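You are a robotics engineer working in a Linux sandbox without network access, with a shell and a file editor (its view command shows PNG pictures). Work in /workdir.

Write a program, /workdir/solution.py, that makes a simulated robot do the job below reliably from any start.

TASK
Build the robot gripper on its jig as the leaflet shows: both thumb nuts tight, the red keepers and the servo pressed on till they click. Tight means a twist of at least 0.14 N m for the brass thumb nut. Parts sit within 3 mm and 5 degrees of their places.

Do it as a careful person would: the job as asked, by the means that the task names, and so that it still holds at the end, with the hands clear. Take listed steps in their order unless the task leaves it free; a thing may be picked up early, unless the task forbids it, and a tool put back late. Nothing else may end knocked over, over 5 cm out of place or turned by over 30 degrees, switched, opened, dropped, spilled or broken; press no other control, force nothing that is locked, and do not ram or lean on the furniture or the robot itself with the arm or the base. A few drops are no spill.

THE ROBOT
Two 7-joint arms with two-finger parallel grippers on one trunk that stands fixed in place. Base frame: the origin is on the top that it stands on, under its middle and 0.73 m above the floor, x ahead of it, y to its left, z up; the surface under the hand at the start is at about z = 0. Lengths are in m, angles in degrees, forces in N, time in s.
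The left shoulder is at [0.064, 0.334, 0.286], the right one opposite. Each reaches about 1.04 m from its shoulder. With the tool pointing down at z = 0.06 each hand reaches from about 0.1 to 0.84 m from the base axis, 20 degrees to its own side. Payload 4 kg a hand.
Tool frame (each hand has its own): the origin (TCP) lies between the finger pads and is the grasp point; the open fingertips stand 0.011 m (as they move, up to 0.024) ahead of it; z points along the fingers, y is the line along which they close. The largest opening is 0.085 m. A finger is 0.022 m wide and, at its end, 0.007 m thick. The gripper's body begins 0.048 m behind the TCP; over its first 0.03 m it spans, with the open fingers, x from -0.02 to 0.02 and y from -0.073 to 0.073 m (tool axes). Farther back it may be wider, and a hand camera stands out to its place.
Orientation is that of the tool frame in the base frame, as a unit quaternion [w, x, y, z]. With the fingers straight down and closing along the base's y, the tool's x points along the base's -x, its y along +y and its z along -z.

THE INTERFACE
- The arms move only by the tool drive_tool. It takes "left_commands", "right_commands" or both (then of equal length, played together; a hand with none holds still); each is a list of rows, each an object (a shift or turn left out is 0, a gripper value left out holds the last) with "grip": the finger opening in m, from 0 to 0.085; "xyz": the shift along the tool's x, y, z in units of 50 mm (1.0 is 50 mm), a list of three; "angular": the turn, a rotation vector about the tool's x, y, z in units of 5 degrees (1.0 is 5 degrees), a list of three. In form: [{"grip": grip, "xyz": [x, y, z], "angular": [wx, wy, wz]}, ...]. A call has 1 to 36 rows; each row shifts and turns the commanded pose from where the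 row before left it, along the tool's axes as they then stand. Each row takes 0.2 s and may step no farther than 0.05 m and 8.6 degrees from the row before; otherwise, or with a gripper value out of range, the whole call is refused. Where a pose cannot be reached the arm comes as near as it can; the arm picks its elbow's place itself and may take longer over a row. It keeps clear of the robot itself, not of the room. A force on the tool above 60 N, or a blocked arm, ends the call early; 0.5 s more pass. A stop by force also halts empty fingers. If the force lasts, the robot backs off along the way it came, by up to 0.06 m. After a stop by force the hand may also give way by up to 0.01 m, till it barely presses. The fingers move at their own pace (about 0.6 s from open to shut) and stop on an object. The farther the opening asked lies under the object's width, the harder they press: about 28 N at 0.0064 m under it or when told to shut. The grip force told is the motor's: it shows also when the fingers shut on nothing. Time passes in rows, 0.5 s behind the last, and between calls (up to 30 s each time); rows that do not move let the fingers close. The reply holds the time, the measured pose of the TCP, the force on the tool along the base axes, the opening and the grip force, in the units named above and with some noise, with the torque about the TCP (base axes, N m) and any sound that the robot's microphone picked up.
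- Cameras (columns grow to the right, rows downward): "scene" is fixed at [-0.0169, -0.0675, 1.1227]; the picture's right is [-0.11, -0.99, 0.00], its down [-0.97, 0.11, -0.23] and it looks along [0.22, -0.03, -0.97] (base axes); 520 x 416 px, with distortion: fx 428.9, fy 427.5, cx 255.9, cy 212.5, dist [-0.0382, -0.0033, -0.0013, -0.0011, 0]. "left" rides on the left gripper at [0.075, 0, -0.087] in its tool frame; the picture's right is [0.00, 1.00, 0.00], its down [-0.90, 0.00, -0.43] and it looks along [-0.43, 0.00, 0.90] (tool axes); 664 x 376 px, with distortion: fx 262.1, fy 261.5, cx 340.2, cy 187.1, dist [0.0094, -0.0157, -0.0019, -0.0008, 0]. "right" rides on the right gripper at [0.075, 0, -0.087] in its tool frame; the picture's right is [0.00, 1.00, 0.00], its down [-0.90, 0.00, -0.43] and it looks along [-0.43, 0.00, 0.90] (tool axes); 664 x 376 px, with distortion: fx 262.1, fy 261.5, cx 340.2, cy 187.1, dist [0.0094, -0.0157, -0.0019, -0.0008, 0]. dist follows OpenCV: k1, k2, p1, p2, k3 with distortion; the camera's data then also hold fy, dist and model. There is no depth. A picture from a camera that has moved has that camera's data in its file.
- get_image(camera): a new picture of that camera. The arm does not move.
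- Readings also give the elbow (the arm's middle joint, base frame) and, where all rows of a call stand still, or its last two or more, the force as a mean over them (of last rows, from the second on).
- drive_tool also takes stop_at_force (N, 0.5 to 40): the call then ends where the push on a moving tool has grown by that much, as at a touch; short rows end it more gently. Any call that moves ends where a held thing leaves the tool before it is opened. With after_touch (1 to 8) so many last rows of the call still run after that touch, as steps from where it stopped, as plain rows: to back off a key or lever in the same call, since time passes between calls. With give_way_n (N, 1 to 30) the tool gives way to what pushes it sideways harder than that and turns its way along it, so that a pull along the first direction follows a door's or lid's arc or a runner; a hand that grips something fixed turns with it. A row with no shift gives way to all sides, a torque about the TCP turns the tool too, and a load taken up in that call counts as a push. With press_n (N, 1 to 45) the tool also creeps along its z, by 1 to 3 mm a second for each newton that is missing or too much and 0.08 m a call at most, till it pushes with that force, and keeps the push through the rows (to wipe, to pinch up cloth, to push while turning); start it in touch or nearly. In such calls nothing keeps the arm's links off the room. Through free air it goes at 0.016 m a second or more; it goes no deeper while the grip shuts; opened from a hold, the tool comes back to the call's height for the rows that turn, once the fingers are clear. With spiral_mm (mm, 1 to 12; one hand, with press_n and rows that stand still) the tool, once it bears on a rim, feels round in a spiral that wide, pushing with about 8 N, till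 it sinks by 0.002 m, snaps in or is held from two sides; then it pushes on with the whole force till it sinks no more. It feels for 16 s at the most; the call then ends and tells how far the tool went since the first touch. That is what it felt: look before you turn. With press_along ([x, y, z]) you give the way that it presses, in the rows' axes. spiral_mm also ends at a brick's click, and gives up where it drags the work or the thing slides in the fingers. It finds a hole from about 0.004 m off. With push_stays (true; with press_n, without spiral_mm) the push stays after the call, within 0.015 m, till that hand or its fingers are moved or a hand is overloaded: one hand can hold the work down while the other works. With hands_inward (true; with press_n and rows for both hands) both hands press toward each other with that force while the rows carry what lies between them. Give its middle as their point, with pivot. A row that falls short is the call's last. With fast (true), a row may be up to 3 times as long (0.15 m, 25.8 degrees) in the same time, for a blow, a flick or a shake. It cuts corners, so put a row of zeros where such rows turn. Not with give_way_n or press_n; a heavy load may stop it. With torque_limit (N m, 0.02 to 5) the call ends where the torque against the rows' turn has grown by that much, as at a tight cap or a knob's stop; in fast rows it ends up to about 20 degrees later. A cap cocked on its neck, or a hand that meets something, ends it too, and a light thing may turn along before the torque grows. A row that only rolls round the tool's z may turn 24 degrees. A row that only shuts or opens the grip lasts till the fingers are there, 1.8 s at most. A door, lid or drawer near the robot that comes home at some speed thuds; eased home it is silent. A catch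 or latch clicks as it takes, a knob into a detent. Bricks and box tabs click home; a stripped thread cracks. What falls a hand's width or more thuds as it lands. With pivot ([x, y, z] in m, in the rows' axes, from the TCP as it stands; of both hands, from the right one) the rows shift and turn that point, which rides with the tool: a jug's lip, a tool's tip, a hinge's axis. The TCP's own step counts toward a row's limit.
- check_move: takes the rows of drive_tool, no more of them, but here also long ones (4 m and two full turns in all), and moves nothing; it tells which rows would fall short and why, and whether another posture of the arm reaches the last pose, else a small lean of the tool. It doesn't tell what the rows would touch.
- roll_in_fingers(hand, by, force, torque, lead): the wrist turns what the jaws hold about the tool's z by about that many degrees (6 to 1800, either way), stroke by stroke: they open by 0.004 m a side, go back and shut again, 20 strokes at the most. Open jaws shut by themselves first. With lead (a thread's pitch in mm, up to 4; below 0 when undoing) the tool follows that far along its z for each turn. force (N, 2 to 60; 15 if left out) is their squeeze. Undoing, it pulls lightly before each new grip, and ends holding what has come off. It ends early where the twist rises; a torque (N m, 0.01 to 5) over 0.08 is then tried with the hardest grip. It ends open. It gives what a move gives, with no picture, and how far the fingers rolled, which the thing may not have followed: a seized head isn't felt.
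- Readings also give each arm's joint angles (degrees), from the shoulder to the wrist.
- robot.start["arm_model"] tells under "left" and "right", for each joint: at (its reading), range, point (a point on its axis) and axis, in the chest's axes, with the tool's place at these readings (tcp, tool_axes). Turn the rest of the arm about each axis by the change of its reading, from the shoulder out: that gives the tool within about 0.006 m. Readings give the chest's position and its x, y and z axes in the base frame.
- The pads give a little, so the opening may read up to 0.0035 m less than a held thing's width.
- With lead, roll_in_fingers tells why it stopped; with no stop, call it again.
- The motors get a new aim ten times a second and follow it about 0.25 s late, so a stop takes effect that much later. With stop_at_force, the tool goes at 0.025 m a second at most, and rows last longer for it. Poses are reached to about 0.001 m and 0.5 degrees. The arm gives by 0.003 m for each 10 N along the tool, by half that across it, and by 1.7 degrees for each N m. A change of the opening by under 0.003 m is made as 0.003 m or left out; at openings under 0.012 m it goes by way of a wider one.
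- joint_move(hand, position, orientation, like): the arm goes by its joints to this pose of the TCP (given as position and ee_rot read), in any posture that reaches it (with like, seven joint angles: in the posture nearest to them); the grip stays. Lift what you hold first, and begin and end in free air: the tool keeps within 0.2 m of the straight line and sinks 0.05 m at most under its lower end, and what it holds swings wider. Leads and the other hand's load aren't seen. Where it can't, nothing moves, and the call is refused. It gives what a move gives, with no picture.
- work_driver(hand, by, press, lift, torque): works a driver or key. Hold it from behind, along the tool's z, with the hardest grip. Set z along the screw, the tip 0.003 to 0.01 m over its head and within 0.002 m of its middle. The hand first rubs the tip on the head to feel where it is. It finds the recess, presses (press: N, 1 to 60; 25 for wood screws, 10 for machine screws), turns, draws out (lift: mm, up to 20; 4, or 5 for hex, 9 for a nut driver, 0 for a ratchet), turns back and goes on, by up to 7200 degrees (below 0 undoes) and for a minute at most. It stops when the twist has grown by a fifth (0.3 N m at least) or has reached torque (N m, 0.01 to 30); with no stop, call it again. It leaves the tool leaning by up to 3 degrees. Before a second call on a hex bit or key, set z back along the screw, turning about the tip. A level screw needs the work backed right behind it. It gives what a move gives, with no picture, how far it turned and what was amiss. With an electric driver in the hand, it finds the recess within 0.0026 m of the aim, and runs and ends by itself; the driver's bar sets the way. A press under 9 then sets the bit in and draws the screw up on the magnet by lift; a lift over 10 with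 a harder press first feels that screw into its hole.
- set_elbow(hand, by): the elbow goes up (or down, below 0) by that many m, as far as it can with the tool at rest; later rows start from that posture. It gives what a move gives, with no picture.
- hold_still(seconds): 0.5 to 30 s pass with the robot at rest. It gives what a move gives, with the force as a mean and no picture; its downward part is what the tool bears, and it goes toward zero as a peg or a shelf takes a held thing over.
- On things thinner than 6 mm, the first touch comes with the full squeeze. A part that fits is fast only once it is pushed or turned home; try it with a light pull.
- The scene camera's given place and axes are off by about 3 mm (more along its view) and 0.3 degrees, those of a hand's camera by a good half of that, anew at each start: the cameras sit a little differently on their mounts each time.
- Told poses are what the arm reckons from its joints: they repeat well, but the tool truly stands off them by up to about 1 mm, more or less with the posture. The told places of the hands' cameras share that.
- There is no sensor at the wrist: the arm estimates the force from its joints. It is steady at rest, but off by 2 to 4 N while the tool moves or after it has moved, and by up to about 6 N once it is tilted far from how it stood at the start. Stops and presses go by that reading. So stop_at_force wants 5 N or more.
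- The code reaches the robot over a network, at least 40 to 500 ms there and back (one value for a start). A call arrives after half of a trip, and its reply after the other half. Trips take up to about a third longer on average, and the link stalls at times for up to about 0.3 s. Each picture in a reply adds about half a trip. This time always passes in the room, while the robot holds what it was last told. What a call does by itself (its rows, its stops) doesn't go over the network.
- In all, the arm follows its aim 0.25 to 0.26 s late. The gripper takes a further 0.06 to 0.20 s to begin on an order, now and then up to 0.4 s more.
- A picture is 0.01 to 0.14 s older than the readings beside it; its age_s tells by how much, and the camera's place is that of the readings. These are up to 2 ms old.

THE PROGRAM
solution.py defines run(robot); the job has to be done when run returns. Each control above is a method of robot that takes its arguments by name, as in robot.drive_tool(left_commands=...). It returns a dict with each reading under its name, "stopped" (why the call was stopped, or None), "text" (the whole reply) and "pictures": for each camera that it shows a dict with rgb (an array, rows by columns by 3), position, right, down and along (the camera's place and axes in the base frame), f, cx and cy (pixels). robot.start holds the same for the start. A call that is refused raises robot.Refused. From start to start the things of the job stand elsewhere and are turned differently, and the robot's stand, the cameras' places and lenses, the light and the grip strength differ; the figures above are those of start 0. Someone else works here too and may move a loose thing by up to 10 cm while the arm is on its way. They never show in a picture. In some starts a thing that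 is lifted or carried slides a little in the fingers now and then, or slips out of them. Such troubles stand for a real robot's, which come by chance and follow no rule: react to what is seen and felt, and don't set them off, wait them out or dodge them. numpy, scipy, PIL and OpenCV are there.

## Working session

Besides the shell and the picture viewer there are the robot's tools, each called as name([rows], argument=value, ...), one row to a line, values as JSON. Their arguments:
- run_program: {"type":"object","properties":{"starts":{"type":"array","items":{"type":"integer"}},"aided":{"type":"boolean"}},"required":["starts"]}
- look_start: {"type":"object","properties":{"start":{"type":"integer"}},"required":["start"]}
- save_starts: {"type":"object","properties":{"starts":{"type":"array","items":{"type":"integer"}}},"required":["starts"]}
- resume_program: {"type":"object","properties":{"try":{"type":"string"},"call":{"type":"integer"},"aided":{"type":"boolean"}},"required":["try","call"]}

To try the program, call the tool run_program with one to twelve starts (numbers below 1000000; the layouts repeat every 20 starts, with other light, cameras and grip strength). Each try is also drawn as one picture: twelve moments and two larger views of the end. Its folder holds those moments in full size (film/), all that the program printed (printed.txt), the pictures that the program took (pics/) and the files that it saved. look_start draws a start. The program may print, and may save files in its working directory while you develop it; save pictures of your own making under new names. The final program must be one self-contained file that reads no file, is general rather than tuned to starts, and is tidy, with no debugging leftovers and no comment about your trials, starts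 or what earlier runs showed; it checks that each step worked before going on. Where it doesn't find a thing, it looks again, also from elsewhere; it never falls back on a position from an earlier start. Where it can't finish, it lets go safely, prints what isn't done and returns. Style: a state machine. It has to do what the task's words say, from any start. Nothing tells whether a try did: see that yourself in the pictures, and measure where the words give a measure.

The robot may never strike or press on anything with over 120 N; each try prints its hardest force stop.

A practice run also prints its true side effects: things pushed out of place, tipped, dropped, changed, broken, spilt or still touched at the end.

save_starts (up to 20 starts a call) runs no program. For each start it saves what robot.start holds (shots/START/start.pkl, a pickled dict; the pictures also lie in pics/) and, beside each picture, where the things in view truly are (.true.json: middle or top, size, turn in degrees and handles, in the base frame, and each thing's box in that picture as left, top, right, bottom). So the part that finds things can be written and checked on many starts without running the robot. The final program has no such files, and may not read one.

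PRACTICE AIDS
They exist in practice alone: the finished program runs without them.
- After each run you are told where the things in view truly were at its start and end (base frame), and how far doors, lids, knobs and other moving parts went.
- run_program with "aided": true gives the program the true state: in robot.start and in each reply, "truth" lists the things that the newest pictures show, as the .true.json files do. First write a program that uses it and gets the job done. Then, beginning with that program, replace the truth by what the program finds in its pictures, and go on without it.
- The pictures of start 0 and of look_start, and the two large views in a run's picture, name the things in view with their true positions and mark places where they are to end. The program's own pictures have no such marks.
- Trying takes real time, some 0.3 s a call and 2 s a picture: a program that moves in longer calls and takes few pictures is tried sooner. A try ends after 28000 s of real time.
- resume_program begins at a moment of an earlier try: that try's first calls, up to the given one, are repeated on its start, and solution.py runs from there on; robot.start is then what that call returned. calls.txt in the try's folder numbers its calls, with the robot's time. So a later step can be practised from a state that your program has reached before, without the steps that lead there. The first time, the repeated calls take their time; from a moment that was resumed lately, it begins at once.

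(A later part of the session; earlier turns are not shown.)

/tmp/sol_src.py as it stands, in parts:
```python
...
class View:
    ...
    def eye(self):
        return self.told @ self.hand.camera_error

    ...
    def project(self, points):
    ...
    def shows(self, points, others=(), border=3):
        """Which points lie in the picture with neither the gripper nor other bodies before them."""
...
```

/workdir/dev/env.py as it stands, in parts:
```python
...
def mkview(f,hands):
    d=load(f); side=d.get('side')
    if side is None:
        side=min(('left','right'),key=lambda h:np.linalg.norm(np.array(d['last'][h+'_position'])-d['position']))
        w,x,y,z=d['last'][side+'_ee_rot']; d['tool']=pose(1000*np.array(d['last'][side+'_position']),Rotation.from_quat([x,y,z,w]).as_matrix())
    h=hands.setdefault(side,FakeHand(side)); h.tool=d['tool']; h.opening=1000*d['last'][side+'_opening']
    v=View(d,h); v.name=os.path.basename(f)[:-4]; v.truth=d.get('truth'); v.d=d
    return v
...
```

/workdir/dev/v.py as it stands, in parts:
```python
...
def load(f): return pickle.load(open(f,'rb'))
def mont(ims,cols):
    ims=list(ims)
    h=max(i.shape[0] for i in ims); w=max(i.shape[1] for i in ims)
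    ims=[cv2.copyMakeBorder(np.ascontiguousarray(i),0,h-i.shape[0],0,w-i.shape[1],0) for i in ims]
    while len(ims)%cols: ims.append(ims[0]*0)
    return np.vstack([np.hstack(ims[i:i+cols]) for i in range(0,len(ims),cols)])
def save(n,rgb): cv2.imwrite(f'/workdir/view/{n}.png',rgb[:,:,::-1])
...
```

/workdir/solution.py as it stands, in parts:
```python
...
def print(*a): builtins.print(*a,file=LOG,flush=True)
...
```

```bash
cd /workdir && cat src/d_vision.py
```

```text
# ---------------------------------------------------------------- pictures

def ramp(value, zero, one):
    return np.clip((value - zero) / (one - zero), 0, 1)


def camera_pose(picture):
    axes = np.column_stack([picture["right"], picture["down"], picture["along"]])
    return pose(1000 * np.asarray(picture["position"]), Rotation.from_matrix(axes).as_matrix())


class View:
    """A picture from a hand camera, with the maps that models are matched against."""

    def __init__(self, picture, hand):
        self.hand, self.tool, self.boxes = hand, hand.tool, gripper_boxes(hand.opening)[:FINGER_BOXES]
        self.told = camera_pose(picture)
        self.focal = np.array([picture["f"], picture.get("fy", picture["f"])])
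        self.middle = np.array([picture["cx"], picture["cy"]])
        self.distortion = np.asarray(picture.get("dist", np.zeros(5)), float)
        self.rgb = np.asarray(picture["rgb"], np.float32)
        self.size = np.array(self.rgb.shape[1::-1])
        smooth = cv2.GaussianBlur(self.rgb, (0, 0), 0.6)
        self.slope_x = cv2.Scharr(smooth, -1, 1, 0) / 32
        self.slope_y = cv2.Scharr(smooth, -1, 0, 1) / 32
        self.grey = smooth.mean(2)
        self.grain = float(np.median(np.linalg.norm(self.slope_x, axis=2)))
        self.tints = self.classify(smooth)

    @property
    def eye(self):
        return self.told @ self.hand.camera_error

    @staticmethod
    def classify(rgb):
        """How well each pixel suits each of TINTS; the green table gives the level of the light."""
        hue, saturation, value = cv2.split(cv2.cvtColor(rgb / 255, cv2.COLOR_RGB2HSV))

        def band(middle, half, least):
            return (ramp(np.abs(wrap(hue - middle)), half + 5, half)
                    * ramp(saturation, least - 0.1, least) * ramp(value * saturation, 0.03, 0.07))

        green = band(140, 40, 0.18)
        level = value / (np.median(value[green > 0.5]) if (green > 0.5).mean() > 0.01 else np.median(value))
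        plain = ramp(saturation, 0.3, 0.22) * (1 - green)
        maps = {"green": green, "red": band(0, 13, 0.35), "orange": band(27, 10, 0.45),
                "yellow": band(53, 9, 0.45), "brass": band(42, 11, 0.3), "blue": band(215, 20, 0.38),
                "white": plain * np.maximum(ramp(level, 1.1, 1.4), ramp(value, 0.75, 0.85)),
                "black": ramp(level, 0.7, 0.45) * (1 - green), "grey": plain}
        return np.array([maps[tint] for tint in TINTS], np.float32)

    def project(self, points):
        local = apply(inverse(self.eye), points)
        depth = np.maximum(local[..., 2], 1)
        x, y = np.clip(local[..., 0] / depth, -1.6, 1.6), np.clip(local[..., 1] / depth, -1, 1)
        k1, k2, p1, p2, k3 = self.distortion
        r = x * x + y * y
        gain = 1 + r * (k1 + r * (k2 + r * k3))
        bent = np.stack([x * gain + 2 * p1 * x * y + p2 * (r + 2 * x * x),
                         y * gain + 2 * p2 * x * y + p1 * (r + 2 * y * y)], -1)
        return bent * self.focal + self.middle

    def on_level(self, pixels, height):
        """Where the rays through these pixels meet a level plane."""
        flat = (np.asarray(pixels, float).reshape(-1, 1, 2) - self.middle) / self.focal
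        flat = cv2.undistortPoints(flat, np.eye(3), self.distortion)[:, 0]
        eye = self.eye
        rays = np.insert(flat, 2, 1, 1) @ eye[:3, :3].T
        return eye[:3, 3] + rays * (height - eye[2, 3]) / np.minimum(rays[:, 2:], -1e-3)

    def shows(self, points, others=(), border=3):
        """Which points lie in the picture with neither the gripper nor other bodies before them."""
        pixels, eye = self.project(points), self.eye[:3, 3]
        seen = np.all((pixels > border) & (pixels < self.size - 1 - border), axis=1)
        to_tool = inverse(self.tool)
        local = apply(to_tool, points)[:, None]
        enter, leave = ray_span(local, unit(apply(to_tool, eye) - local), self.boxes[:, 0], self.boxes[:, 1])
        seen &= ~(leave > enter).any(1)
        for body in others:
            back = inverse(body.pose)
            seen[seen] = ~body.shape.hides(apply(back, points[seen]), apply(back, eye))
        return seen

    def tint_at(self, tint, pixels):
        cell = np.clip(np.round(pixels).astype(int), 0, self.size - 1)
        return self.tints[tint, cell[..., 1], cell[..., 0]]


class Outline:
    """The edge samples of a shape that one view shows, with their places in the picture."""

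    def __init__(self, shape, frame, view, others=(), most=400):
        eye = apply(inverse(frame), view.eye[:3, 3])
        rays = unit(eye - shape.points)
        first, second = np.einsum("ij,ij->i", shape.first, rays), np.einsum("ij,ij->i", shape.second, rays)
        second[shape.paint] = -1
        contour = (first > 0) != (second > 0)
        chosen = np.flatnonzero(contour | (shape.sharp & (first > 0.08) & (second > 0.08)))
        thinning = max(1.0, len(chosen) / most)
        chosen = chosen[:most]
        lifted = shape.points[chosen] + 1.4 * shape.cell * unit(shape.first[chosen] + shape.second[chosen])
        free = ~shape.hides(lifted, eye)
        seen = view.shows(apply(frame, lifted[free]), others)
        self.view, self.in_sight = view, seen.mean() if len(seen) else 0.0
        self.index = chosen = chosen[free][seen]
        self.points = apply(frame, shape.points[chosen])
        self.pixels = view.project(self.points)
        along = view.project(self.points + shape.steps[chosen] @ frame[:3, :3].T) - self.pixels
        self.length = np.linalg.norm(along, axis=1) * thinning
        self.outward = unit(along)[:, ::-1] * [-1, 1] * np.where(first[chosen] > 0, 1, -1)[:, None]
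        self.contour, self.line, self.tint = contour[chosen], shape.line[chosen], shape.tint[chosen]

    def match(self, reach):
        """For each sample, the offset to the likeliest edge across it and how clear that edge is."""
        view, step = self.view, 0.5 if reach < 5 else 1.0
        offsets = np.arange(-np.ceil(reach) - step, np.ceil(reach) + 1.5 * step, step)
        across = self.outward[:, None].astype(np.float32)
        probes = (self.pixels[:, None] + offsets[:, None] * across).astype(np.float32)

        def read(image, shift=0.0):
            return cv2.remap(image, probes + float(shift) * across, None, cv2.INTER_CUBIC,
                             borderMode=cv2.BORDER_REPLICATE)

        gx, gy, grey = read(view.slope_x), read(view.slope_y), read(view.grey)
        slope = np.linalg.norm(gx * across[..., :1] + gy * across[..., 1:], axis=2)
        skew = np.linalg.norm(gx * across[..., 1:] - gy * across[..., :1], axis=2)
        if self.line.any():
            width = max(1.5, 1.2 * view.focal[0] / np.linalg.norm(self.points.mean(0) - view.eye[:3, 3]))
            ridge = (read(view.grey, width / 3) + read(view.grey, -width / 3) + grey) / 3 \
                - (read(view.grey, width) + read(view.grey, -width)) / 2
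            slope[self.line] = ridge[self.line]
        strength = np.maximum(slope - skew - 1.5 * view.grain, 0) / (grey + 40)
        clarity = strength / (strength + 0.025)
        inner = view.tint_at(self.tint[:, None], probes - 1.5 * across)
        outer = view.tint_at(self.tint[:, None], probes + 2.0 * across)
        likely = np.where(self.contour[:, None], (0.5 + 0.5 * inner) * (1 - 0.4 * outer),
                          0.5 + 0.25 * (inner + outer))
        likely = np.where(self.line[:, None], 1, likely) * strength / (strength + 0.06)
        peak = (slope[:, 1:-1] >= slope[:, :-2]) & (slope[:, 1:-1] > slope[:, 2:])
        merit = peak * (likely * np.exp(-1.2 * (offsets / reach) ** 2))[:, 1:-1]
        rows, best = np.arange(len(merit)), merit.argmax(1) + 1
        before, top, after = slope[rows, best - 1], slope[rows, best], slope[rows, best + 1]
        fine = np.clip((after - before) / np.maximum(2 * (2 * top - before - after), 1e-6), -0.5, 0.5)
        return offsets[best] + step * fine, clarity[rows, best] * (merit.max(1) > 0)

    def jacobian(self, about):
        """Pixels moved outward for a shift (mm) and a turn (degrees) of the body about a point."""
        eye = self.view.eye
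        local = apply(inverse(eye), self.points)
        gain = self.outward * self.view.focal / local[:, 2:]
        push = np.insert(gain, 2, -np.sum(gain * local[:, :2], 1) / local[:, 2], 1) @ eye[:3, :3].T
        return np.hstack([push, np.radians(np.cross(self.points - about, push))])


class Fit:
    """The pose of a shape refined on the edges in some views, and how well it explains them.

    `slack` tells how far the first guess may be off: mm along, then degrees about, the given axes.
    """

    def __init__(self, shape, guess, views, others=(), slack=(20, 20, 20, 30, 30, 30), axes=None,
                 reaches=(7, 5, 3, 2, 1.5), most=400):
        self.shape, self.pose, self.views, self.others = shape, guess, views, others
        axes = np.kron(np.eye(2), np.eye(3) if axes is None else axes)
        prior = axes @ np.diag(1 / np.square(slack, dtype=float)) @ axes.T
        for reach in reaches:
            self.improve(guess, prior, reach, most)
        self.judge(most)

    def outlines(self, most):
        outlines = [Outline(self.shape, self.pose, view, self.others, most) for view in self.views]
        return [outline for outline in outlines if len(outline.points) > 5]

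    def improve(self, guess, prior, reach, most):
        self.certainty = prior
        outlines = self.outlines(most)
        if not outlines:
            return
        centre = apply(self.pose, self.shape.centre)
        offset, clarity = np.hstack([outline.match(reach) for outline in outlines])
        jacobian = np.vstack([outline.jacobian(centre) for outline in outlines])
        weight = clarity ** 2 * np.concatenate([outline.length for outline in outlines]) / reach ** 2
        drift = np.append(centre - apply(guess, self.shape.centre),
                          turn_vector(self.pose[:3, :3] @ guess[:3, :3].T))
        change = np.zeros(6)
        for width in reach * np.array([1, 0.6, 0.4, 0.3, 0.3]):
            robust = weight / (1 + ((offset - jacobian @ change) / width) ** 2) ** 2
            self.certainty = jacobian.T @ (robust[:, None] * jacobian) + prior
            change = np.linalg.solve(self.certainty, jacobian.T @ (robust * offset) - prior @ drift)
        self.pose = shifted(turned(self.pose, turn(change[3:], np.linalg.norm(change[3:])), centre), change[:3])

    def judge(self, most):
        """Sets the share of the edges that are found, and of the faces that have the right colour."""
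        found, expected, self.in_sight = 0.0, 1e-9, 0.0
        suited, area = 0.0, 1e-9
        shape = self.shape
        for outline in self.outlines(most):
            view = outline.view
            offset, clarity = outline.match(2)
            weight = outline.length * np.where(outline.contour, 1, 0.4)
            found += np.sum(weight * clarity * np.exp(-(offset / 1.2) ** 2))
            expected += weight.sum()
            self.in_sight = max(self.in_sight, outline.in_sight)
            pixels, tints, sizes = visible_faces(shape, self.pose, view, self.others, most)
            suited += sizes @ view.tint_at(tints, pixels)
            area += sizes.sum()
        self.edges, self.colour = found / expected, suited / area
        self.score = self.edges * (0.4 + 0.6 * self.colour)


def visible_faces(shape, frame, view, others, most):
    """Pixels on the faces that a view shows, with their tints and the area that each stands for."""
    eye = apply(inverse(frame), view.eye[:3, 3])
    points, normals, tints = shape.face_points[:most], shape.face_normals[:most], shape.face_tint[:most]
    facing = np.einsum("ij,ij->i", normals, unit(eye - points))
    shaded = (tints == TINTS.index("white")) & (normals @ frame[2, :3] < 0.5)
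    chosen = np.flatnonzero((facing > 0.1) & ~shaded)
    lifted = points[chosen] + 1.4 * shape.cell * normals[chosen]
    chosen = chosen[~shape.hides(lifted, eye) & view.shows(apply(frame, lifted), others)]
    area = shape.spacing ** 2 * len(shape.face_points) / len(points)
    return view.project(apply(frame, points[chosen])), tints[chosen], facing[chosen] * area
```

```bash
cd /workdir && cat dev/shapefit.py dev/env.py dev/build.py dev/xarm.py
```

```text
from env import *
from types import SimpleNamespace as NS
def pin(x,y,r,z0,z1,tint,ch,tr): return [Solid(circle(x,y,r),z0,z1-ch,tint),Solid(circle(x,y,r),z1-ch,z1,tint,shrink=tr/r)]
def jig(p):
    fo=arc(p.ax,p.ay,p.ar,104.5,284.5,11)+[(p.f1x,p.f1y),(p.f2x,p.f2y),(p.ex,p.f3y),(p.ex,p.iy),(p.f4x,p.iy),(p.f5x,p.f5y),(p.f6x,p.f6y)]
    S=[Solid(rectangle(-p.L,p.L,-p.W,p.W),-8,0,'grey'),Solid(symmetric([(p.x0,p.y0),(p.x1,p.y1),(p.x2,p.y1),(p.x3,p.y3)]),0,0,'grey',line=True),
       Solid(fo,0,0,'grey',line=True),Solid(mirrored(fo),0,0,'grey',line=True),Solid(circle(p.dx,-p.dy,p.dr),0,0,'blue'),Solid(circle(p.dx,p.dy,p.dr),0,0,'yellow'),
       Solid(rectangle(p.bx0,p.bx1,-p.by,p.by),0,p.bh,'grey')]
    for x,y in [(p.p1x,p.p1y),(p.p2x,p.p2y),(p.q1x,p.q1y),(p.q1x,-p.q1y),(p.q2x,p.q2y),(p.q2x,-p.q2y)]: S+=pin(x,y,p.r,0,p.h,'grey',p.ch,p.tr)
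    return S
JIG0=dict(ax=40.5,ay=-56,ar=10.6,f1x=70,f1y=-59.3,f2x=100,f2y=-49,ex=134.3,f3y=-35,iy=-24.5,f4x=93,f5x=94,f5y=-28.3,f6x=66,f6y=-38,L=144.5,W=77.3,x0=-83.5,y0=18.3,x1=-55.5,y1=29.6,x2=37.5,x3=64,y3=12.7,dx=104.5,dy=60.3,dr=5.5,bx0=-131.5,bx1=-117.5,by=7.5,bh=5,p1x=-45.7,p1y=19,p2x=28.3,p2y=-20,q1x=54,q1y=52.3,q2x=97.7,q2y=38.8,r=2.6,h=8,ch=1.5,tr=1.6)
def palm(p):
    S=[Solid(symmetric([(-p.L,p.y0),(p.x1,p.W),(p.x2,p.W),(p.L,p.y3)]),0,p.t,'white',holes=[circle(p.h1x,p.h1y,p.hr),circle(p.h2x,p.h2y,p.hr)])]
    for x in (p.s1,p.s2): S+=pin(x,0,p.sr,p.t,p.sh,'grey',p.sch,p.str)
    for x,y,h in [(p.gx,p.gy,p.h2),(p.gx,-p.gy,p.h),(p.lx,p.ly,p.h),(p.lx,-p.ly,p.h)]: S+=pin(x,y,p.r,p.t,h,'grey',p.ch,p.tr)
    return S+[Solid(circle(p.px,0,p.pr),p.t,p.ph,'white')]
PALM0=dict(L=72,y0=17.5,x1=-44,W=28,x2=46,y3=12,t=12,h1x=-36,h1y=19,h2x=38,h2y=-19.7,hr=3,s1=-60,s2=-14,sr=2.6,sh=42,sch=.8,str=2,gx=22,gy=15.7,lx=50,ly=9,r=2.6,h=28,h2=28,ch=1.5,tr=1.7,px=66,pr=4,ph=21.5)
def cover(p):
    S=[Solid([(-p.L,-p.w),(p.x1,-p.w),(p.x2,p.ya),(p.x3,p.ya),(p.L,-p.y4),(p.L,p.y4),(p.x3,p.yb),(p.x2,p.yb),(p.x1,p.w),(-p.L,p.w)],0,p.t,'white',
        holes=[circle(p.s1,0,p.sr),circle(p.s2,0,p.sr),circle(p.gx,p.gy,p.br),circle(p.gx,-p.gy,p.hr),circle(p.lx,p.ly,p.hr),circle(p.lx,-p.ly,p.hr)])]
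    a,b=p.gx-p.pw,p.gx+p.pw
    for r in [(a-p.wt,a,p.p0,p.p1),(b,b+p.wt,p.p0,p.p1),(a,b,p.p1,p.p1+p.wt),(a,p.gx-p.sl,p.p0-p.wt,p.p0),(p.gx+p.sl,b,p.p0-p.wt,p.p0)]: S.append(Solid(rectangle(*r),p.t,p.H,'white'))
    return S
COVER0=dict(L=72,w=14,x1=-10,x2=9,x3=36,ya=-24,yb=30.3,y4=8,t=10,s1=-60,s2=-14,sr=3.1,gx=22,gy=15.7,br=6,hr=3.1,lx=50,ly=9,pw=10.3,wt=2.5,p0=-14.6,p1=26,sl=4.5,H=16)
def finger(p,m=lambda o:o,tint='blue'):
    F=lambda o:[tuple(turn(Z,p.pa)[:2,:2]@q) for q in o]
    out=arc(0,0,p.R,90,270,11)+[(p.o1x,-p.R),(p.o2x,p.o2y)]+F([(p.u1,p.v0),(p.u1,p.v2),(p.u00,p.v2)])+[(p.i2x,p.i2y),(p.i1x,p.R)]
    S=[Solid(m(out),0,p.t,'white',holes=[m(circle(p.h1x,p.h1y,p.hr)),m(circle(p.h2x,p.h2y,p.hr))]),Solid(m(circle(p.dx,p.dy,p.dr)),p.t,p.t,tint),
       Solid(m(F(rectangle(p.u0,p.u1,p.v1,p.v2))),p.t,p.H,'white'),Solid(m(F(rectangle(p.w0,p.w1,p.v2,p.v3))),p.z0,p.z1,'orange')]
    for x in (0,p.px): S+=pin(x,0,p.r,p.t,p.h,'grey',p.ch,p.tr)
    return S
FIN0=dict(R=9.1,o1x=30,o2x=62,o2y=-6.5,pa=-14.5,u1=92.5,v0=22.5,v2=30,u00=54.5,i2x=60,i2y=12,i1x=29,t=12,h1x=14,h1y=0,h2x=60,h2y=2.5,hr=3,dx=45.5,dy=.8,dr=3.5,u0=62,v1=24,H=22,w0=63,w1=92,v3=33.5,z0=1,z1=21,px=29,r=2.6,h=29,ch=1.5,tr=1.7)
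def stub(p):
    bar=[q for x,y,a in [(p.x1-2.5,p.w-2.5,0),(p.x0+2.5,p.w-2.5,90),(p.x0+2.5,2.5-p.w,180),(p.x1-2.5,2.5-p.w,270)] for q in arc(x,y,2.5,a,a+90,4)]
    S=[Solid(bar,0,p.t,'grey',holes=[circle(-60,0,p.hr),circle(p.s2,0,p.hr)]),Solid(circle(0,0,p.R),p.e0,p.e1,'grey',frame=pose((0,0,p.cz),turn(Y,90)))]
    for x in (p.k1,p.k2): S.append(Solid(circle(x,0,p.kr),p.cz+p.R-.5,p.kh,'black'))
    return S
STUB0=dict(x1=-3,x0=-77,w=12,t=9.5,hr=3.1,s2=-14,R=10.3,e0=-125,e1=-75,cz=4.75,k1=-83,k2=-92,kr=2.7,kh=16)
def gear(p,n,tint,hub):
    a=np.degrees(np.arcsin(p.w/p.R)); out=arc(p.L,0,p.w,-90,90,11); pol=lambda r,d:(r*np.cos(np.radians(d)),r*np.sin(np.radians(d)))
    out+=arc(0,0,p.R,a,p.a0-p.bw,14)[:-1]
    for i in range(n):
        c=p.a0+p.pitch*i; out+=[pol(p.R,c-p.bw),pol(p.T,c-p.tw),pol(p.T,c+p.tw),pol(p.R,c+p.bw)]
    out+=arc(0,0,p.R,c+p.bw,360-a,14)[1:]
    S=[Solid(out,0,p.t,tint,holes=[circle(0,0,p.hr),circle(p.L,0,p.hr)])]
    if hub: S.append(Solid(circle(0,0,p.br),p.t,p.bh,tint,holes=[circle(0,0,p.bhr)]))
    return S
BG0=dict(w=6.5,R=13.4,L=48,a0=89,pitch=22.5,bw=7,tw=2,T=17.6,t=9,hr=3.05)
YG0=dict(BG0,a0=170,br=5.5,bh=16,bhr=3.05)
def bar(p,tint): return [Solid(stadium(-p.a,p.a,p.R),0,p.t,tint,holes=[circle(-p.b,0,p.hr),circle(p.b,0,p.hr)])]
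def nut(p): return [Solid(circle(0,0,p.R),0,p.t,'brass',holes=[circle(0,0,p.hr)])]
def servo(p):
    b=rectangle(-p.L,p.L,-p.W,p.W)
    return [Solid(b,0,p.b0,'black'),Solid(rectangle(-p.L-.01,p.L+.01,-p.W-.01,p.W+.01),p.b0,p.b1,'blue'),Solid(b,p.b1,p.H,'black'),Solid(rectangle(-p.lx,p.lx,-p.ly,p.ly),p.H,p.H,'white'),
      Solid(rectangle(-p.tl,p.tl,-p.tw,p.tw),p.t0,p.t1,'black'),Solid(circle(p.sx,0,p.sr),p.sz,0,'brass'),Solid(rectangle(p.cx,-p.L,-p.cw,p.cw),p.c0,p.c1,'grey')]
SERVO0=dict(L=20,W=10,b0=17,b1=28,H=36,lx=13.5,ly=7,tl=26.5,tw=9.5,t0=8,t1=10.5,sx=10,sr=2.6,sz=-3.5,cx=-22.5,cw=3.5,c0=28,c1=33)
def refine(name,make,p0,sets,fixed=(),rounds=(5,3,2,1.5,1.5),prior=1.5,slack=(1.0,1.0,1.0,.5,.5,.5),show=8,gam=.8):
    "sets: (views, guess). per-view pose free within slack of the set's pose"
    p=dict(p0); keys=[k for k in p if k not in fixed]; big=name in('jig',) or 'tray' in name
    mk=lambda p:Shape(make(NS(**p)),*( (1,2.0) if big else (.5,1.0)))
    sh=mk(p); items=[]
    for views,g in sets:
        f=Fit(sh,g,views,reaches=(14,10,7,5,4),most=1500); print(name,'set pose',f.pose[:3,3],round(bearing(f.pose[:3,0]),1),round(angle(f.pose[:3,2],Z),1))
        items+=[[v,f.pose,f.pose] for v in views]
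    for reach in rounds:
        sh=mk(p); E0=sh.edges; dP=[]
        for k in keys:
            E=np.vstack([s.edges() for s in make(NS(**{**p,k:p[k]+.01}))]); d=(E-E0)/.01 if E.shape==E0.shape else E0*0
            dP.append(d[sh.edge,0]*(1-sh.share[:,None])+d[sh.edge,1]*sh.share[:,None])
        dP=np.stack(dP,-1); H=np.eye(len(keys))/prior**2; g=-np.array([p[k]-p0[k] for k in keys])/prior**2; sc=[]
        for it in items:
            v=it[0]; f=Fit(sh,it[1],[v],slack=(3,3,3,1,1,1),reaches=(reach+2,reach),most=2500); it[1]=f.pose; sc.append(f.edges)
            o=Outline(sh,f.pose,v,(),4000)
            if len(o.points)<20: continue
            r,c=o.match(reach); J=o.jacobian(apply(f.pose,sh.centre)); Js=np.einsum('ni,nik->nk',J[:,:3]@f.pose[:3,:3],dP[o.index])
            w=c**2*o.length/(1+(r/(reach*.45))**2)**2
            A=J.T@(w[:,None]*J)+np.diag(1/np.square([3,3,3,1,1,1.])); B=J.T@(w[:,None]*Js); Ai=np.linalg.inv(A)
            H+=Js.T@(w[:,None]*Js)-B.T@Ai@B; g+=Js.T@(w*r)-B.T@Ai@(J.T@(w*r))
        d=np.linalg.solve(H,g)
        for k,x in zip(keys,d): p[k]+=x
    sd=np.sqrt(np.diag(np.linalg.inv(H)))
    print(name,'edges',np.round(sc,2)); print('  ',','.join(f'{k}={p[k]:.2f}'+('?' if s>.25 else '') for k,s in zip(keys,sd)))
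    sh=mk(p); idx=np.linspace(0,len(items)-1,min(show,len(items))).astype(int)
    return p,sh,items,[overlay(items[i][0],[(sh,items[i][1])],None,(440,300),gam) for i in idx]
def V(pat,skip=()):
    h={}; return [mkview(f,h) for f in sorted(glob.glob('/workdir/runs/'+pat+'.pkl')) if not any(f.endswith(s+'.pkl') for s in skip)]
import os
os.environ['OPENBLAS_NUM_THREADS']='1'
import sys; sys.path.insert(0,'/workdir/dev')
import build,time,json
_s=build.source(); open('/tmp/sol_src.py','w').write(_s)
exec(compile(_s,'/tmp/sol_src.py','exec'))
from v import load,mont,save,glob,pickle
np.set_printoptions(suppress=True,precision=2,linewidth=160)
class FakeHand:
    def __init__(s,side='left'): s.camera_error=np.eye(4); s.side=side
def mkview(f,hands):
    d=load(f); side=d.get('side')
    if side is None:
        side=min(('left','right'),key=lambda h:np.linalg.norm(np.array(d['last'][h+'_position'])-d['position']))
        w,x,y,z=d['last'][side+'_ee_rot']; d['tool']=pose(1000*np.array(d['last'][side+'_position']),Rotation.from_quat([x,y,z,w]).as_matrix())
    h=hands.setdefault(side,FakeHand(side)); h.tool=d['tool']; h.opening=1000*d['last'][side+'_opening']
    v=View(d,h); v.name=os.path.basename(f)[:-4]; v.truth=d.get('truth'); v.d=d
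    return v
def overlay(view,items,z=2,size=None,gam=.8,others=(),centre=None):
    "items: (shape,pose)"
    os_=[Outline(s,T,view,others,1500) for s,T in items]
    px=np.vstack([o.pixels for o in os_]) if os_ else np.zeros((0,2))
    if size is None: c=view.size/2; size=view.size*z
    else: c=(px.min(0)+px.max(0))/2 if len(px) else view.size/2
    if centre is not None: c=centre
    if z is None: z=min(6,.85*min(np.array(size)/(np.ptp(px,axis=0)+4))) if len(px) else 1
    M=np.array([[z,0,-z*c[0]+size[0]/2],[0,z,-z*c[1]+size[1]/2]])
    a=cv2.warpAffine(view.rgb,M,(int(size[0]),int(size[1])),flags=cv2.INTER_CUBIC); a=(255*(np.clip(a,0,255)/255)**gam).astype('uint8')
    for p in px@M[:,:2].T+M[:,2]:
        x,y=np.round(p-.5).astype(int)
        if x>=0 and y>=0: a[y:y+(2 if z>1.2 else 1),x:x+(2 if z>1.2 else 1)]=(255,0,255)
    cv2.putText(a,getattr(view,'name',''),(3,12),0,.45,(255,255,0),1)
    return a
import glob
def source(): return ''.join(open(f).read() for f in sorted(glob.glob('/workdir/src/*.py')))
if __name__=='__main__':
    import sys
    s=source()
    for f in sys.argv[1:]: s+='\n'+open(f).read()
    open('/workdir/solution.py','w').write(s)

import pickle, time
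UPPER_ARM, FOREARM, WRIST_TO_TCP = 421.0, 314.0, 309.5
class Arm:
    def __init__(self, robot, side, state):
        self.robot, self.side, self.state = robot, side, state
        m = robot.start['arm_model'][side]
        self.shoulder = 1000*(np.array(robot.start['chest position'])+[m['point'][0][0],m['point'][0][1],m['point'][1][2]])
    def read(self,k): return self.state[f'{self.side}_{k}']
    @property
    def tool(self):
        w,x,y,z=self.read('ee_rot')
        return pose(1000*np.array(self.read('position')),Rotation.from_quat([x,y,z,w]).as_matrix())
    def elbow_for(self,wrist):
        span=wrist-self.shoulder; d=np.clip(np.linalg.norm(span),150,UPPER_ARM+FOREARM-1); a=unit(span)
        along=(UPPER_ARM**2-FOREARM**2+d*d)/(2*d)
        return self.shoulder+a*along+unit(Z-a*a[2])*np.sqrt(max(UPPER_ARM**2-along**2,0))
    def hinge(self,p,z):
        wrist=p-WRIST_TO_TCP*z
        return unit(np.cross(wrist-self.elbow_for(wrist),z))
    def roll_for(self,T):
        n=self.hinge(T[:3,3],T[:3,2]); y=-T[:3,1]
        return np.degrees(np.arctan2(np.cross(n,y)@T[:3,2],n@y))
    def with_roll(self,p,z,roll):
        y=-turn(z,roll)@self.hinge(p,z)
        return pose(p,np.column_stack([np.cross(y,z),y,z]))
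    def arc(self,A,B):
        r0=self.roll_for(A); now=self.read('joint angles')[6]*(1 if self.side=='left' else -1); r0=now+wrap(r0-now)
        r1=self.roll_for(B)
        a,b=A[:3,3]-self.shoulder,B[:3,3]-self.shoulder
        ra,rb=np.hypot(*a[:2]),np.hypot(*b[:2]); ha,hb=bearing(a),bearing(b)
        n=int(max(np.linalg.norm([rb-ra,np.radians(hb-ha)*max(ra,rb),b[2]-a[2]])/48,(abs(r1-r0-(hb-ha))+angle(A[:3,2],B[:3,2]))/17))+1
        out=[]
        for s in np.arange(1,n+1)/n:
            p=self.shoulder+turn(Z,ha+s*(hb-ha))@[ra+s*(rb-ra),0,a[2]+s*(b[2]-a[2])]
            out.append(self.with_roll(p,unit(A[:3,2]*(1-s)+B[:3,2]*s),r0+s*(r1-r0)))
        return out
    def follow(self,path,grip=None,step=49,settle=1,**k):
        rows=[];cur=self.tool; fast=False
        for T in path:
            d,a=gap(cur,T); n=int(max(d/step,a/(8.4 if k else 20)))+1; A=cur
            for i in range(1,n+1):
                N=blend(A,T,i/n); D=inverse(cur)@N; v=turn_vector(D[:3,:3]); fast|=np.linalg.norm(v)>8.5
                rows.append({'xyz':(D[:3,3]/50).tolist(),'angular':(v/5).tolist()}); cur=N
        rows+=[{} for _ in range(settle)]
        if grip is not None: rows[0]['grip']=grip/1000
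        if fast: k['fast']=True
        for i in range(0,len(rows),36):
            r=self.robot.drive_tool(**{self.side+'_commands':rows[i:i+36]},**k); self.state.update(r)
            if r['stopped']: print('STOP',r['stopped']); break
        print(self.side,'t',r['clock'],np.round(cur[:3,3]),'err',np.round(self.tool[:3,3]-cur[:3,3],1),round(gap(self.tool,cur)[1],2),self.read('joint angles'),round(self.roll_for(cur)),self.read('force'))
        return r
    def travel(self,T,height=140,**k):
        A=self.tool; A1=shifted(A,Z*max(0,height-A[2,3])); B1=shifted(T,Z*max(0,height-T[2,3]))
        return self.follow(([A1] if A[2,3]<height else [])+self.arc(A1,B1)+([T] if T[2,3]<height else []),**k)
    def shot(self,name):
        r=self.robot.get_image(camera=self.side)
        d=dict(r['pictures'][self.side]); d['truth']=r.get('truth'); d['name']=name; d['side']=self.side; d['tool']=self.tool
        d['last']={k:v for k,v in self.state.items() if k not in('pictures','truth')}
        pickle.dump(d,open(f'{name}.pkl','wb'))
        return d
CAMP=np.array([75,0,-87.]); CAMR=np.array([[0,1,0],[-0.9026,0,-0.4305],[-0.4305,0,0.9026]]).T
def eye(target,yaw,tilt,dist,ray=(0,-0.3,1),minz=45):
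    R=turn(Z,yaw)@turn(Y,-tilt)@tool_down(0)
    while True:
        p=np.array(target)-R@CAMR@unit(ray)*dist-R@CAMP
        if p[2]-15>minz: return pose(p,R)
        dist+=3
def park(a):
    s=1 if a.side=='left' else -1
    p=a.shoulder*[1,1,0]+turn(Z,s*55)@[360,0,260]
    a.travel(a.with_roll(p,-Z,np.clip(a.roll_for(a.tool),-140,140)))
```

```bash
cd /workdir && cat dev/v.py dev/sf2.py dev/tr.py; ls runs; ls runs/006_start0; python3 -c "
import json
print(json.dumps(json.load(open('/workdir/shots/0/pics/000_scene.true.json')))[:1500])" 2>&1 | head -30; ls shots/0 shots/0/pics
```

```text
import pickle,sys,cv2,numpy as np,glob,os
def load(f): return pickle.load(open(f,'rb'))
def mont(ims,cols):
    ims=list(ims)
    h=max(i.shape[0] for i in ims); w=max(i.shape[1] for i in ims)
    ims=[cv2.copyMakeBorder(np.ascontiguousarray(i),0,h-i.shape[0],0,w-i.shape[1],0) for i in ims]
    while len(ims)%cols: ims.append(ims[0]*0)
    return np.vstack([np.hstack(ims[i:i+cols]) for i in range(0,len(ims),cols)])
def save(n,rgb): cv2.imwrite(f'/workdir/view/{n}.png',rgb[:,:,::-1])
def proj(d,P):
    R=np.array([d['right'],d['down'],d['along']]); Q=(np.asarray(P,float)-d['position'])@R.T
    x=Q[...,0]/Q[...,2]; y=Q[...,1]/Q[...,2]; k1,k2,p1,p2,k3=d['dist']; r=x*x+y*y; g=1+k1*r+k2*r*r
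    return np.stack([d['f']*(x*g+2*p1*x*y+p2*(r+2*x*x))+d['cx'],d['fy']*(y*g+p1*(r+2*y*y)+2*p2*x*y)+d['cy']],-1)
def crop(d,P,w,h,z,gam=1.0):
    u,v=proj(d,P)
    M=np.array([[z,0,-z*u+w*z/2],[0,z,-z*v+h*z/2]])
    a=cv2.warpAffine(d['rgb'],M,(int(w*z),int(h*z)),flags=cv2.INTER_CUBIC)[::-1,::-1]
    return (255*(a/255.)**gam).astype('uint8')
def ortho(d,T,xr,yr,s,grid=10,gam=0.8):
    "picture on plane z=0 of frame T (mm), x right, y up"
    u,v=np.meshgrid(np.arange(xr[0],xr[1],1/s),np.arange(yr[1],yr[0],-1/s))
    P=np.stack([u,v,0*u],-1)@T[:3,:3].T+T[:3,3]
    q=proj(d,P/1000).astype('float32'); a=cv2.remap(d['rgb'],q[...,0],q[...,1],cv2.INTER_CUBIC)
    a=(255*(a/255.)**gam).astype('uint8')
    for i in range(int(np.ceil(xr[0]/grid))*grid,xr[1],grid):
        c=int((i-xr[0])*s); a[::5,c]=(255,0,255); cv2.putText(a,str(i),(c-8,12),0,.38,(255,255,0),1)
    for j in range(int(np.ceil((yr[0]+1)/grid))*grid,yr[1],grid):
        r=int((yr[1]-j)*s); a[r,::5]=(255,0,255); cv2.putText(a,str(j),(0,r+4),0,.38,(255,255,0),1)
    return a
def fp(x,y,z,yaw):
    c,s=np.cos(np.radians(yaw)),np.sin(np.radians(yaw)); return np.array([[c,-s,0,x],[s,c,0,y],[0,0,1,z],[0,0,0,1.]])
from shapefit import *
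ims=[]
def at(c,yaw,loc): return pose(np.array(c)-turn(Z,yaw)@loc,turn(Z,yaw))
ims+=refine('stub',stub,STUB0,[(V('005_start0/stub*'),at((469,268,16),-110,(-64,0,5))),(V('008_start5/stub*'),at((439,204,11),130,(-64,0,5)))],fixed=('s2',),show=4)[3]
ims+=refine('bgear',lambda p:gear(p,6,'blue',0),BG0,[(V('005_start0/bgear*'),flat_pose(365,-267,12,-90))],fixed=('L',),show=2)[3]
ims+=refine('ygear',lambda p:gear(p,5,'yellow',1),YG0,[(V('005_start0/ygear*'),at((303,11,8),154,(18.5,-1,0))),(V('008_start9/ygear*'),at((300,206,8),154+125,(18.5,-1,0)))],fixed=('L',),show=2)[3]
ims+=refine('link',lambda p:bar(p,'orange'),dict(a=24,R=6,t=9,b=24,hr=3),[(V('005_start0/link*'),flat_pose(358,-413,4,-92))],fixed=('b',),show=1)[3]
ims+=refine('keeper',lambda p:bar(p,'red'),dict(a=14.5,R=7.5,t=9,b=14.5,hr=3),[(V('005_start0/keeper*'),flat_pose(320,-475,12,-90))],fixed=('b',),show=1)[3]
ims+=refine('nut',nut,dict(R=10.1,t=14,hr=3.3),[(V('005_start0/nut*'),flat_pose(315,-80,8,0))],fixed=('R',),show=2)[3]
Rs=turn(Z,68)@turn(Y,-7); R2=turn(Z,11)@turn(X,90)
S=Shape(servo(NS(**SERVO0))); vs=V('008_start9/servoside*'); v5=V('008_start5/servo*')
best=max((Fit(S,pose(np.array([381,-342,10])-R@S.centre,R),vs,reaches=(14,9,5,3)) for R in [turn(Z,11+a)@turn(X,b) for a in(0,180) for b in (90,-90)]),key=lambda f:f.score)
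b5=max((Fit(S,pose(np.array([344,-3,27])-R@S.centre,R),v5,reaches=(14,9,5,3)) for R in [turn(Z,68+a)@turn(Y,-7) for a in(0,180)]),key=lambda f:f.score+f.pose[2,0])
ims+=refine('servo',servo,SERVO0,[(v5,b5.pose),(vs,best.pose)],fixed=('L',),show=4,gam=.55)[3]
save('b',mont(ims,4))
import json,collections
al=collections.defaultdict(list)
for s in range(20):
    seen={}
    for c in ['scene','left','right']:
        for t in json.load(open(f'shots/{s}/pics/000_{c}.true.json'))['things']:
            seen[(t['name'],tuple(t.get('centre',t.get('top',[]))))]=t
    for k,t in seen.items(): al[k[0]].append((s,t))
for n,l in al.items():
    print(n,l[0][1]['size'], set(k for s,t in l for k in t))
    print('  '+' | '.join(f"{s}:{int(t['centre'][0]*1000)},{int(t['centre'][1]*1000)},{int(t['centre'][2]*1000)} y{t['yaw']:.0f} t{t['tilt']}" for s,t in l))
002_start1
003_start0
004_start0
005_start0
006_start0
006_start1
006_start2
006_start3
006_start4
006_start5
006_start6
006_start7
007_start0
008_start14
008_start5
008_start7
008_start9
calls.txt
film
film.png
left0.pkl
left1.pkl
left2.pkl
left3.pkl
left4.pkl
left5.pkl
pics
printed.txt
right0.pkl
right1.pkl
right2.pkl
right3.pkl
right4.pkl
right5.pkl
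solution.py
{"time_s": 0.0, "things": [{"name": "white palm plate", "centre": [0.172, 0.19, 0.023], "size": [0.056, 0.144, 0.042], "yaw": -91.0, "tilt": 2, "foot_top_z": [0.0, 0.046], "box": [138, 222, 162, 278]}, {"name": "yellow-dot gripper finger", "centre": [0.394, 0.427, 0.015], "size": [0.026, 0.106, 0.029], "yaw": 100.0, "tilt": 0, "foot_top_z": [0.0, 0.029], "box": [55, 162, 66, 198]}, {"name": "yellow gear arm", "centre": [0.303, 0.011, 0.016], "size": [0.064, 0.047, 0.016], "yaw": 9.0, "tilt": 0, "foot_top_z": [0.008, 0.024], "box": [207, 182, 221, 207]}, {"name": "orange link", "centre": [0.252, -0.397, 0.01], "size": [0.06, 0.012, 0.009], "yaw": -85.0, "tilt": 90, "foot_top_z": [0.004, 0.016], "box": [354, 193, 377, 201]}, {"name": "blue-dot gripper finger", "centre": [0.426, 0.084, 0.015], "size": [0.026, 0.106, 0.029], "yaw": 41.0, "tilt": 0, "foot_top_z": [0.0, 0.029], "box": [168, 139, 197, 170]}, {"name": "blue gear arm", "centre": [0.365, -0.281, 0.017], "size": [0.063, 0.049, 0.009], "yaw": -125.0, "tilt": 0, "foot_top_z": [0.012, 0.021], "box": [305, 155, 332, 167]}, {"name": "orange link", "centre": [0.358, -0.413, 0.009], "size": [0.06, 0.012, 0.009], "yaw": -92.0, "tilt": 0, "foot_top_z": [0.004, 0.013], "box": [354, 157, 376, 163]}, {"name": "aluminium wrist stub", "centre": [0.469, 0.268, 0.016], "size": [0.024, 0.122, 0.022], "yaw": 160.0, "tilt": 1, "foot_top_z": [0.004, 0.028], "box": [93, 138, 138, 155]}, {"name": "white cover plate", "centre": [0.183, 0.04, 
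shots/0:
pics
start.pkl

shots/0/pics:
000_left.json
000_left.png
000_left.true.json
000_right.json
000_right.png
000_right.true.json
000_scene.json
000_scene.png
000_scene.true.json
```

View /workdir/view/b.png

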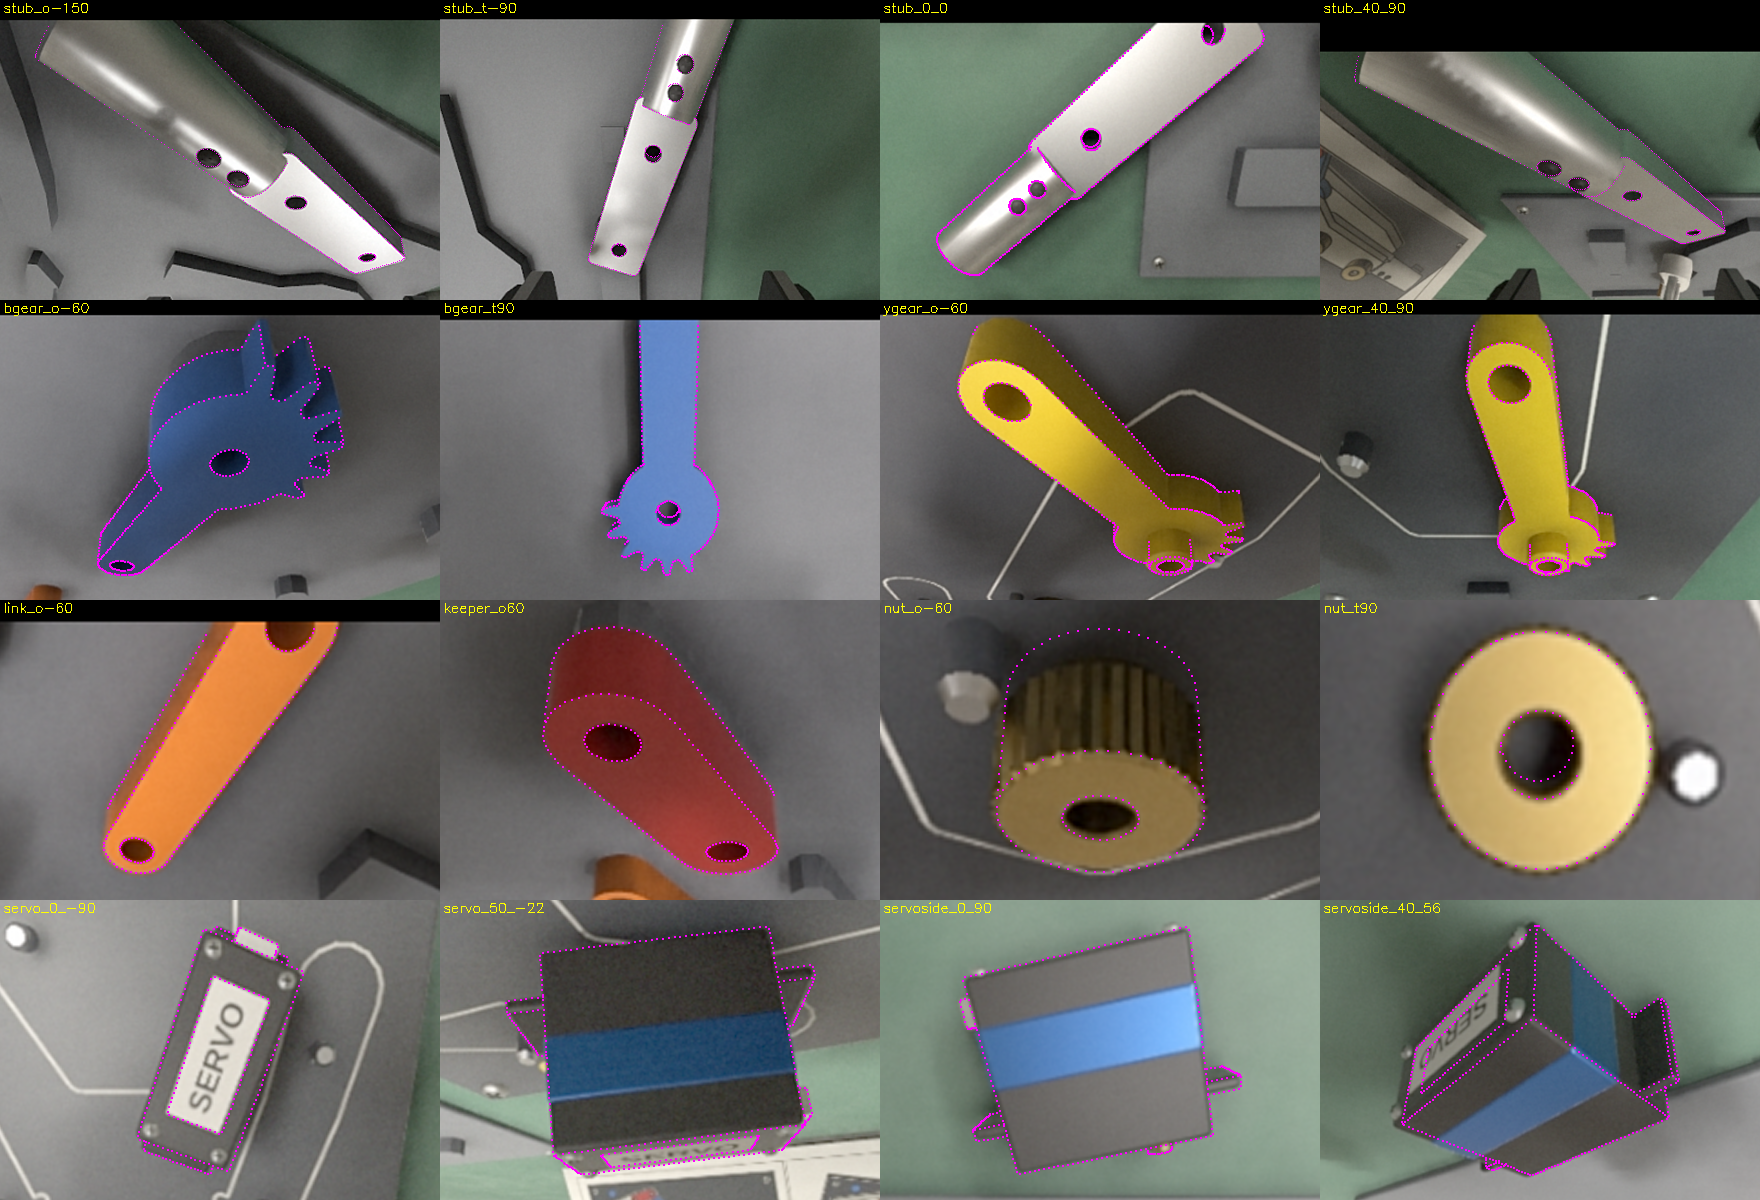

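```bash
cd /workdir && python3 dev/tr.py | grep -A1 -E "nut|keeper|servo" | cut -c1-1300; ls runs/008_start14 runs/005_start0 | tr '\n' ' '
```

```text
red pin keeper [0.015, 0.044, 0.009] {'foot_top_z', 'size', 'tilt', 'name', 'centre', 'yaw', 'box'}
  0:270,-475,17 y0 t0 | 0:320,-475,17 y0 t0 | 1:236,-404,9 y2 t0 | 1:291,-425,11 y-90 t90 | 2:270,-425,17 y0 t0 | 2:320,-425,17 y0 t0 | 3:220,-475,17 y0 t0 | 3:270,-475,17 y0 t0 | 4:304,-281,9 y1 t0 | 4:282,-372,12 y0 t39 | 5:270,-375,17 y0 t0 | 5:333,-359,9 y3 t0 | 6:370,-185,9 y13 t0 | 6:418,-166,9 y11 t0 | 7:270,-425,17 y0 t0 | 7:359,-420,9 y-17 t0 | 8:270,-325,17 y0 t0 | 8:372,-304,9 y32 t0 | 9:270,-275,17 y0 t0 | 9:320,-275,17 y0 t0 | 10:220,-275,17 y0 t0 | 10:270,-275,17 y0 t0 | 11:270,-325,17 y0 t0 | 11:320,-325,17 y0 t0 | 12:320,-350,17 y-3 t0 | 12:360,-406,9 y-9 t0 | 13:270,-275,17 y0 t0 | 13:320,-275,17 y0 t0 | 14:270,-475,17 y0 t0 | 14:320,-475,17 y0 t0 | 15:270,-325,17 y0 t0 | 15:352,-320,9 y-3 t0 | 16:270,-375,17 y0 t0 | 16:358,-354,9 y4 t0 | 17:270,-475,17 y0 t0 | 17:352,-453,9 y22 t0 | 18:270,-475,17 y0 t0 | 18:320,-475,17 y0 t0 | 19:220,-325,17 y0 t0 | 19:325,-237,9 y-14 t0
brass thumb nut [0.021, 0.02, 0.014] {'foot_top_z', 'size', 'tilt', 'name', 'centre', 'yaw', 'box'}
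  0:315,-80,15 y93 t0 | 0:270,-126,15 y65 t0 | 1:260,-107,15 y-62 t0 | 1:442,58,7 y138 t0 | 2:371,-369,11 y-32 t0 | 2:411,-48,7 y54 t0 | 3:386,-366,11 y36 t0 | 3:255,-68,17 y43 t20 | 4:181,-29,7 y-10 t0 | 4:364,-59,15 y19 t0 | 5:176,-53,7 y-26 t0 | 5:178,-392,7 y-165 t0 | 6:322,18,15 y-83 t0 | 6:481,187,7 y71 t0 | 7:462,-194,11 y9 t0 | 8:410,24,7 y104 t0 | 8:445,-201,11 y-127 t0 | 9:184,7,7 y-34 t0 | 9:309,115,17 y-10 t21 | 10:480,-139,7 y-121 t0 | 10:212,-320,7 y23 t4 | 11:515,-216,7 y128 t0 | 11:517,-168,7 y60 t0 | 12:536,-283,7 y-143 t0 | 12:372,-69,15 y-18 t0 | 13:192,-57,7 y-142 t0 | 13:199,-307,7 y11 t0 | 14:365,-482,11 y52 t0 | 14:290,-124,15 y-159 t0 | 15:229,-14,7 y136 t0 | 15:426,-252,11 y-78 t0 | 16:484,3,7 y125 t0 | 16:451,-203,11 y89 t0 | 17:182,-112,7 y134 t0 | 17:478,-391,11 y91 t0 | 18:388,-429,14 y-41 t40 | 18:437,-467,11 y-81 t0 | 19:364,-329,11 y123 t0 | 19:367,-256,11 y59 t0
black servo [0.053, 0.02, 0.039] {'foot_top_z', 'size', 'tilt', 'name', 'centre', 'yaw', 'box'}
  0:608,-320,19 y33 t7 | 1:363,-408,23 y44 t7 | 2:462,-77,19 y121 t7 | 3:44,-146,19 y106 t7 | 4:350,-12,27 y-21 t7 | 5:344,-3,27 y68 t7 | 6:152,-215,19 y-43 t7 | 7:454,-236,23 y-4 t7 | 8:286,-391,19 y144 t7 | 9:381,-342,10 y11 t90 | 11:306,14,27 y36 t7 | 12:449,-435,23 y-76 t7 | 13:515,-143,19 y-171 t7 | 14:389,-144,27 y-104 t7 | 15:179,-352,19 y-81 t7 | 16:226,-196,13 y80 t98 | 18:121,-176,19 y135 t7 | 19:64,-143,19 y-27 t7
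runs/005_start0: bfin_o-150.pkl bfin_o-30.pkl bfin_o-90.pkl bfin_o30.pkl bfin_o90.pkl bfin_t-90.pkl bfin_t0.pkl bfin_t180.pkl bfin_t90.pkl bgear_o-60.pkl bgear_o60.pkl bgear_t-90.pkl bgear_t0.pkl bgear_t180.pkl bgear_t90.pkl calls.txt cover_o-150.pkl cover_o-90.pkl cover_t-90.pkl cover_t0.pkl cover_t180.pkl cover_t90.pkl film film.png keeper_o60.pkl keeper_t-90.pkl keeper_t0.pkl keeper_t180.pkl keeper_t90.pkl link_o-60.pkl link_o60.pkl link_t-90.pkl link_t0.pkl link_t180.pkl link_t90.pkl nut_o-60.pkl nut_o0.pkl nut_o60.pkl nut_t-90.pkl nut_t0.pkl nut_t180.pkl nut_t90.pkl palm_o-150.pkl palm_t-90.pkl palm_t0.pkl palm_t180.pkl pics printed.txt servo_o-30.pkl servo_o0.pkl servo_o30.pkl servo_t0.pkl servo_t180.pkl solution.py stub_o-150.pkl stub_o-30.pkl stub_o-90.pkl stub_o30.pkl stub_o90.pkl stub_t-90.pkl stub_t0.pkl stub_t180.pkl stub_t90.pkl yfin_o-150.pkl yfin_o-30.pkl yfin_o-90.pkl yfin_o30.pkl yfin_o90.pkl yfin_t-90.pkl yfin_t0.pkl yfin_t180.pkl yfin_t90.pkl ygear_o-60.pkl ygear_o0.pkl ygear_o60.pkl ygear_t-90.pkl ygear_t0.pkl ygear_t180.pkl ygear_t90.pkl  runs/008_start14: calls.txt film film.png log.txt palm_0_-90.pkl palm_0_0.pkl palm_0_180.pkl palm_0_90.pkl palm_40_-150.pkl palm_40_150.pkl palm_40_30.pkl palm_40_90.pkl pics printed.txt solution.py trayL_0_-90.pkl trayL_0_180.pkl trayL_0_45.pkl trayL_0_90.pkl 
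```

```bash
cd /workdir && cat > /tmp/a.py <<'E'
import sys; sys.path.insert(0,'/workdir/dev')
from env import *
def mosaic(st,h=4,s=1.1,xr=(60,600),yr=(-650,750)):
    hs={}; vs=[mkview(f,hs) for f in sorted(glob.glob(f'/workdir/runs/006_start{st}/*.pkl'))]
    yy,xx=np.meshgrid(np.arange(yr[1],yr[0],-1/s),np.arange(xr[1],xr[0],-1/s))
    P=np.stack([xx,yy,0*xx+h],-1).reshape(-1,3); best=np.full(len(P),1e9); out=np.zeros((len(P),3))
    for v in vs:
        ok=v.shows(P); d=np.linalg.norm(P-v.eye[:3,3],axis=1); m=ok&(d<best); best[m]=d[m]
        q=v.project(P).astype('float32').reshape(xx.shape+(2,)); a=cv2.remap(v.rgb,q,None,cv2.INTER_CUBIC).reshape(-1,3); out[m]=a[m]
    return (255*(np.clip(out,0,255)/255)**.7).reshape(xx.shape+(3,)).astype('uint8')
save('a',mont([mosaic(3),mosaic(6)],1))
E
python3 /tmp/a.py
```

```text
(no output)
```

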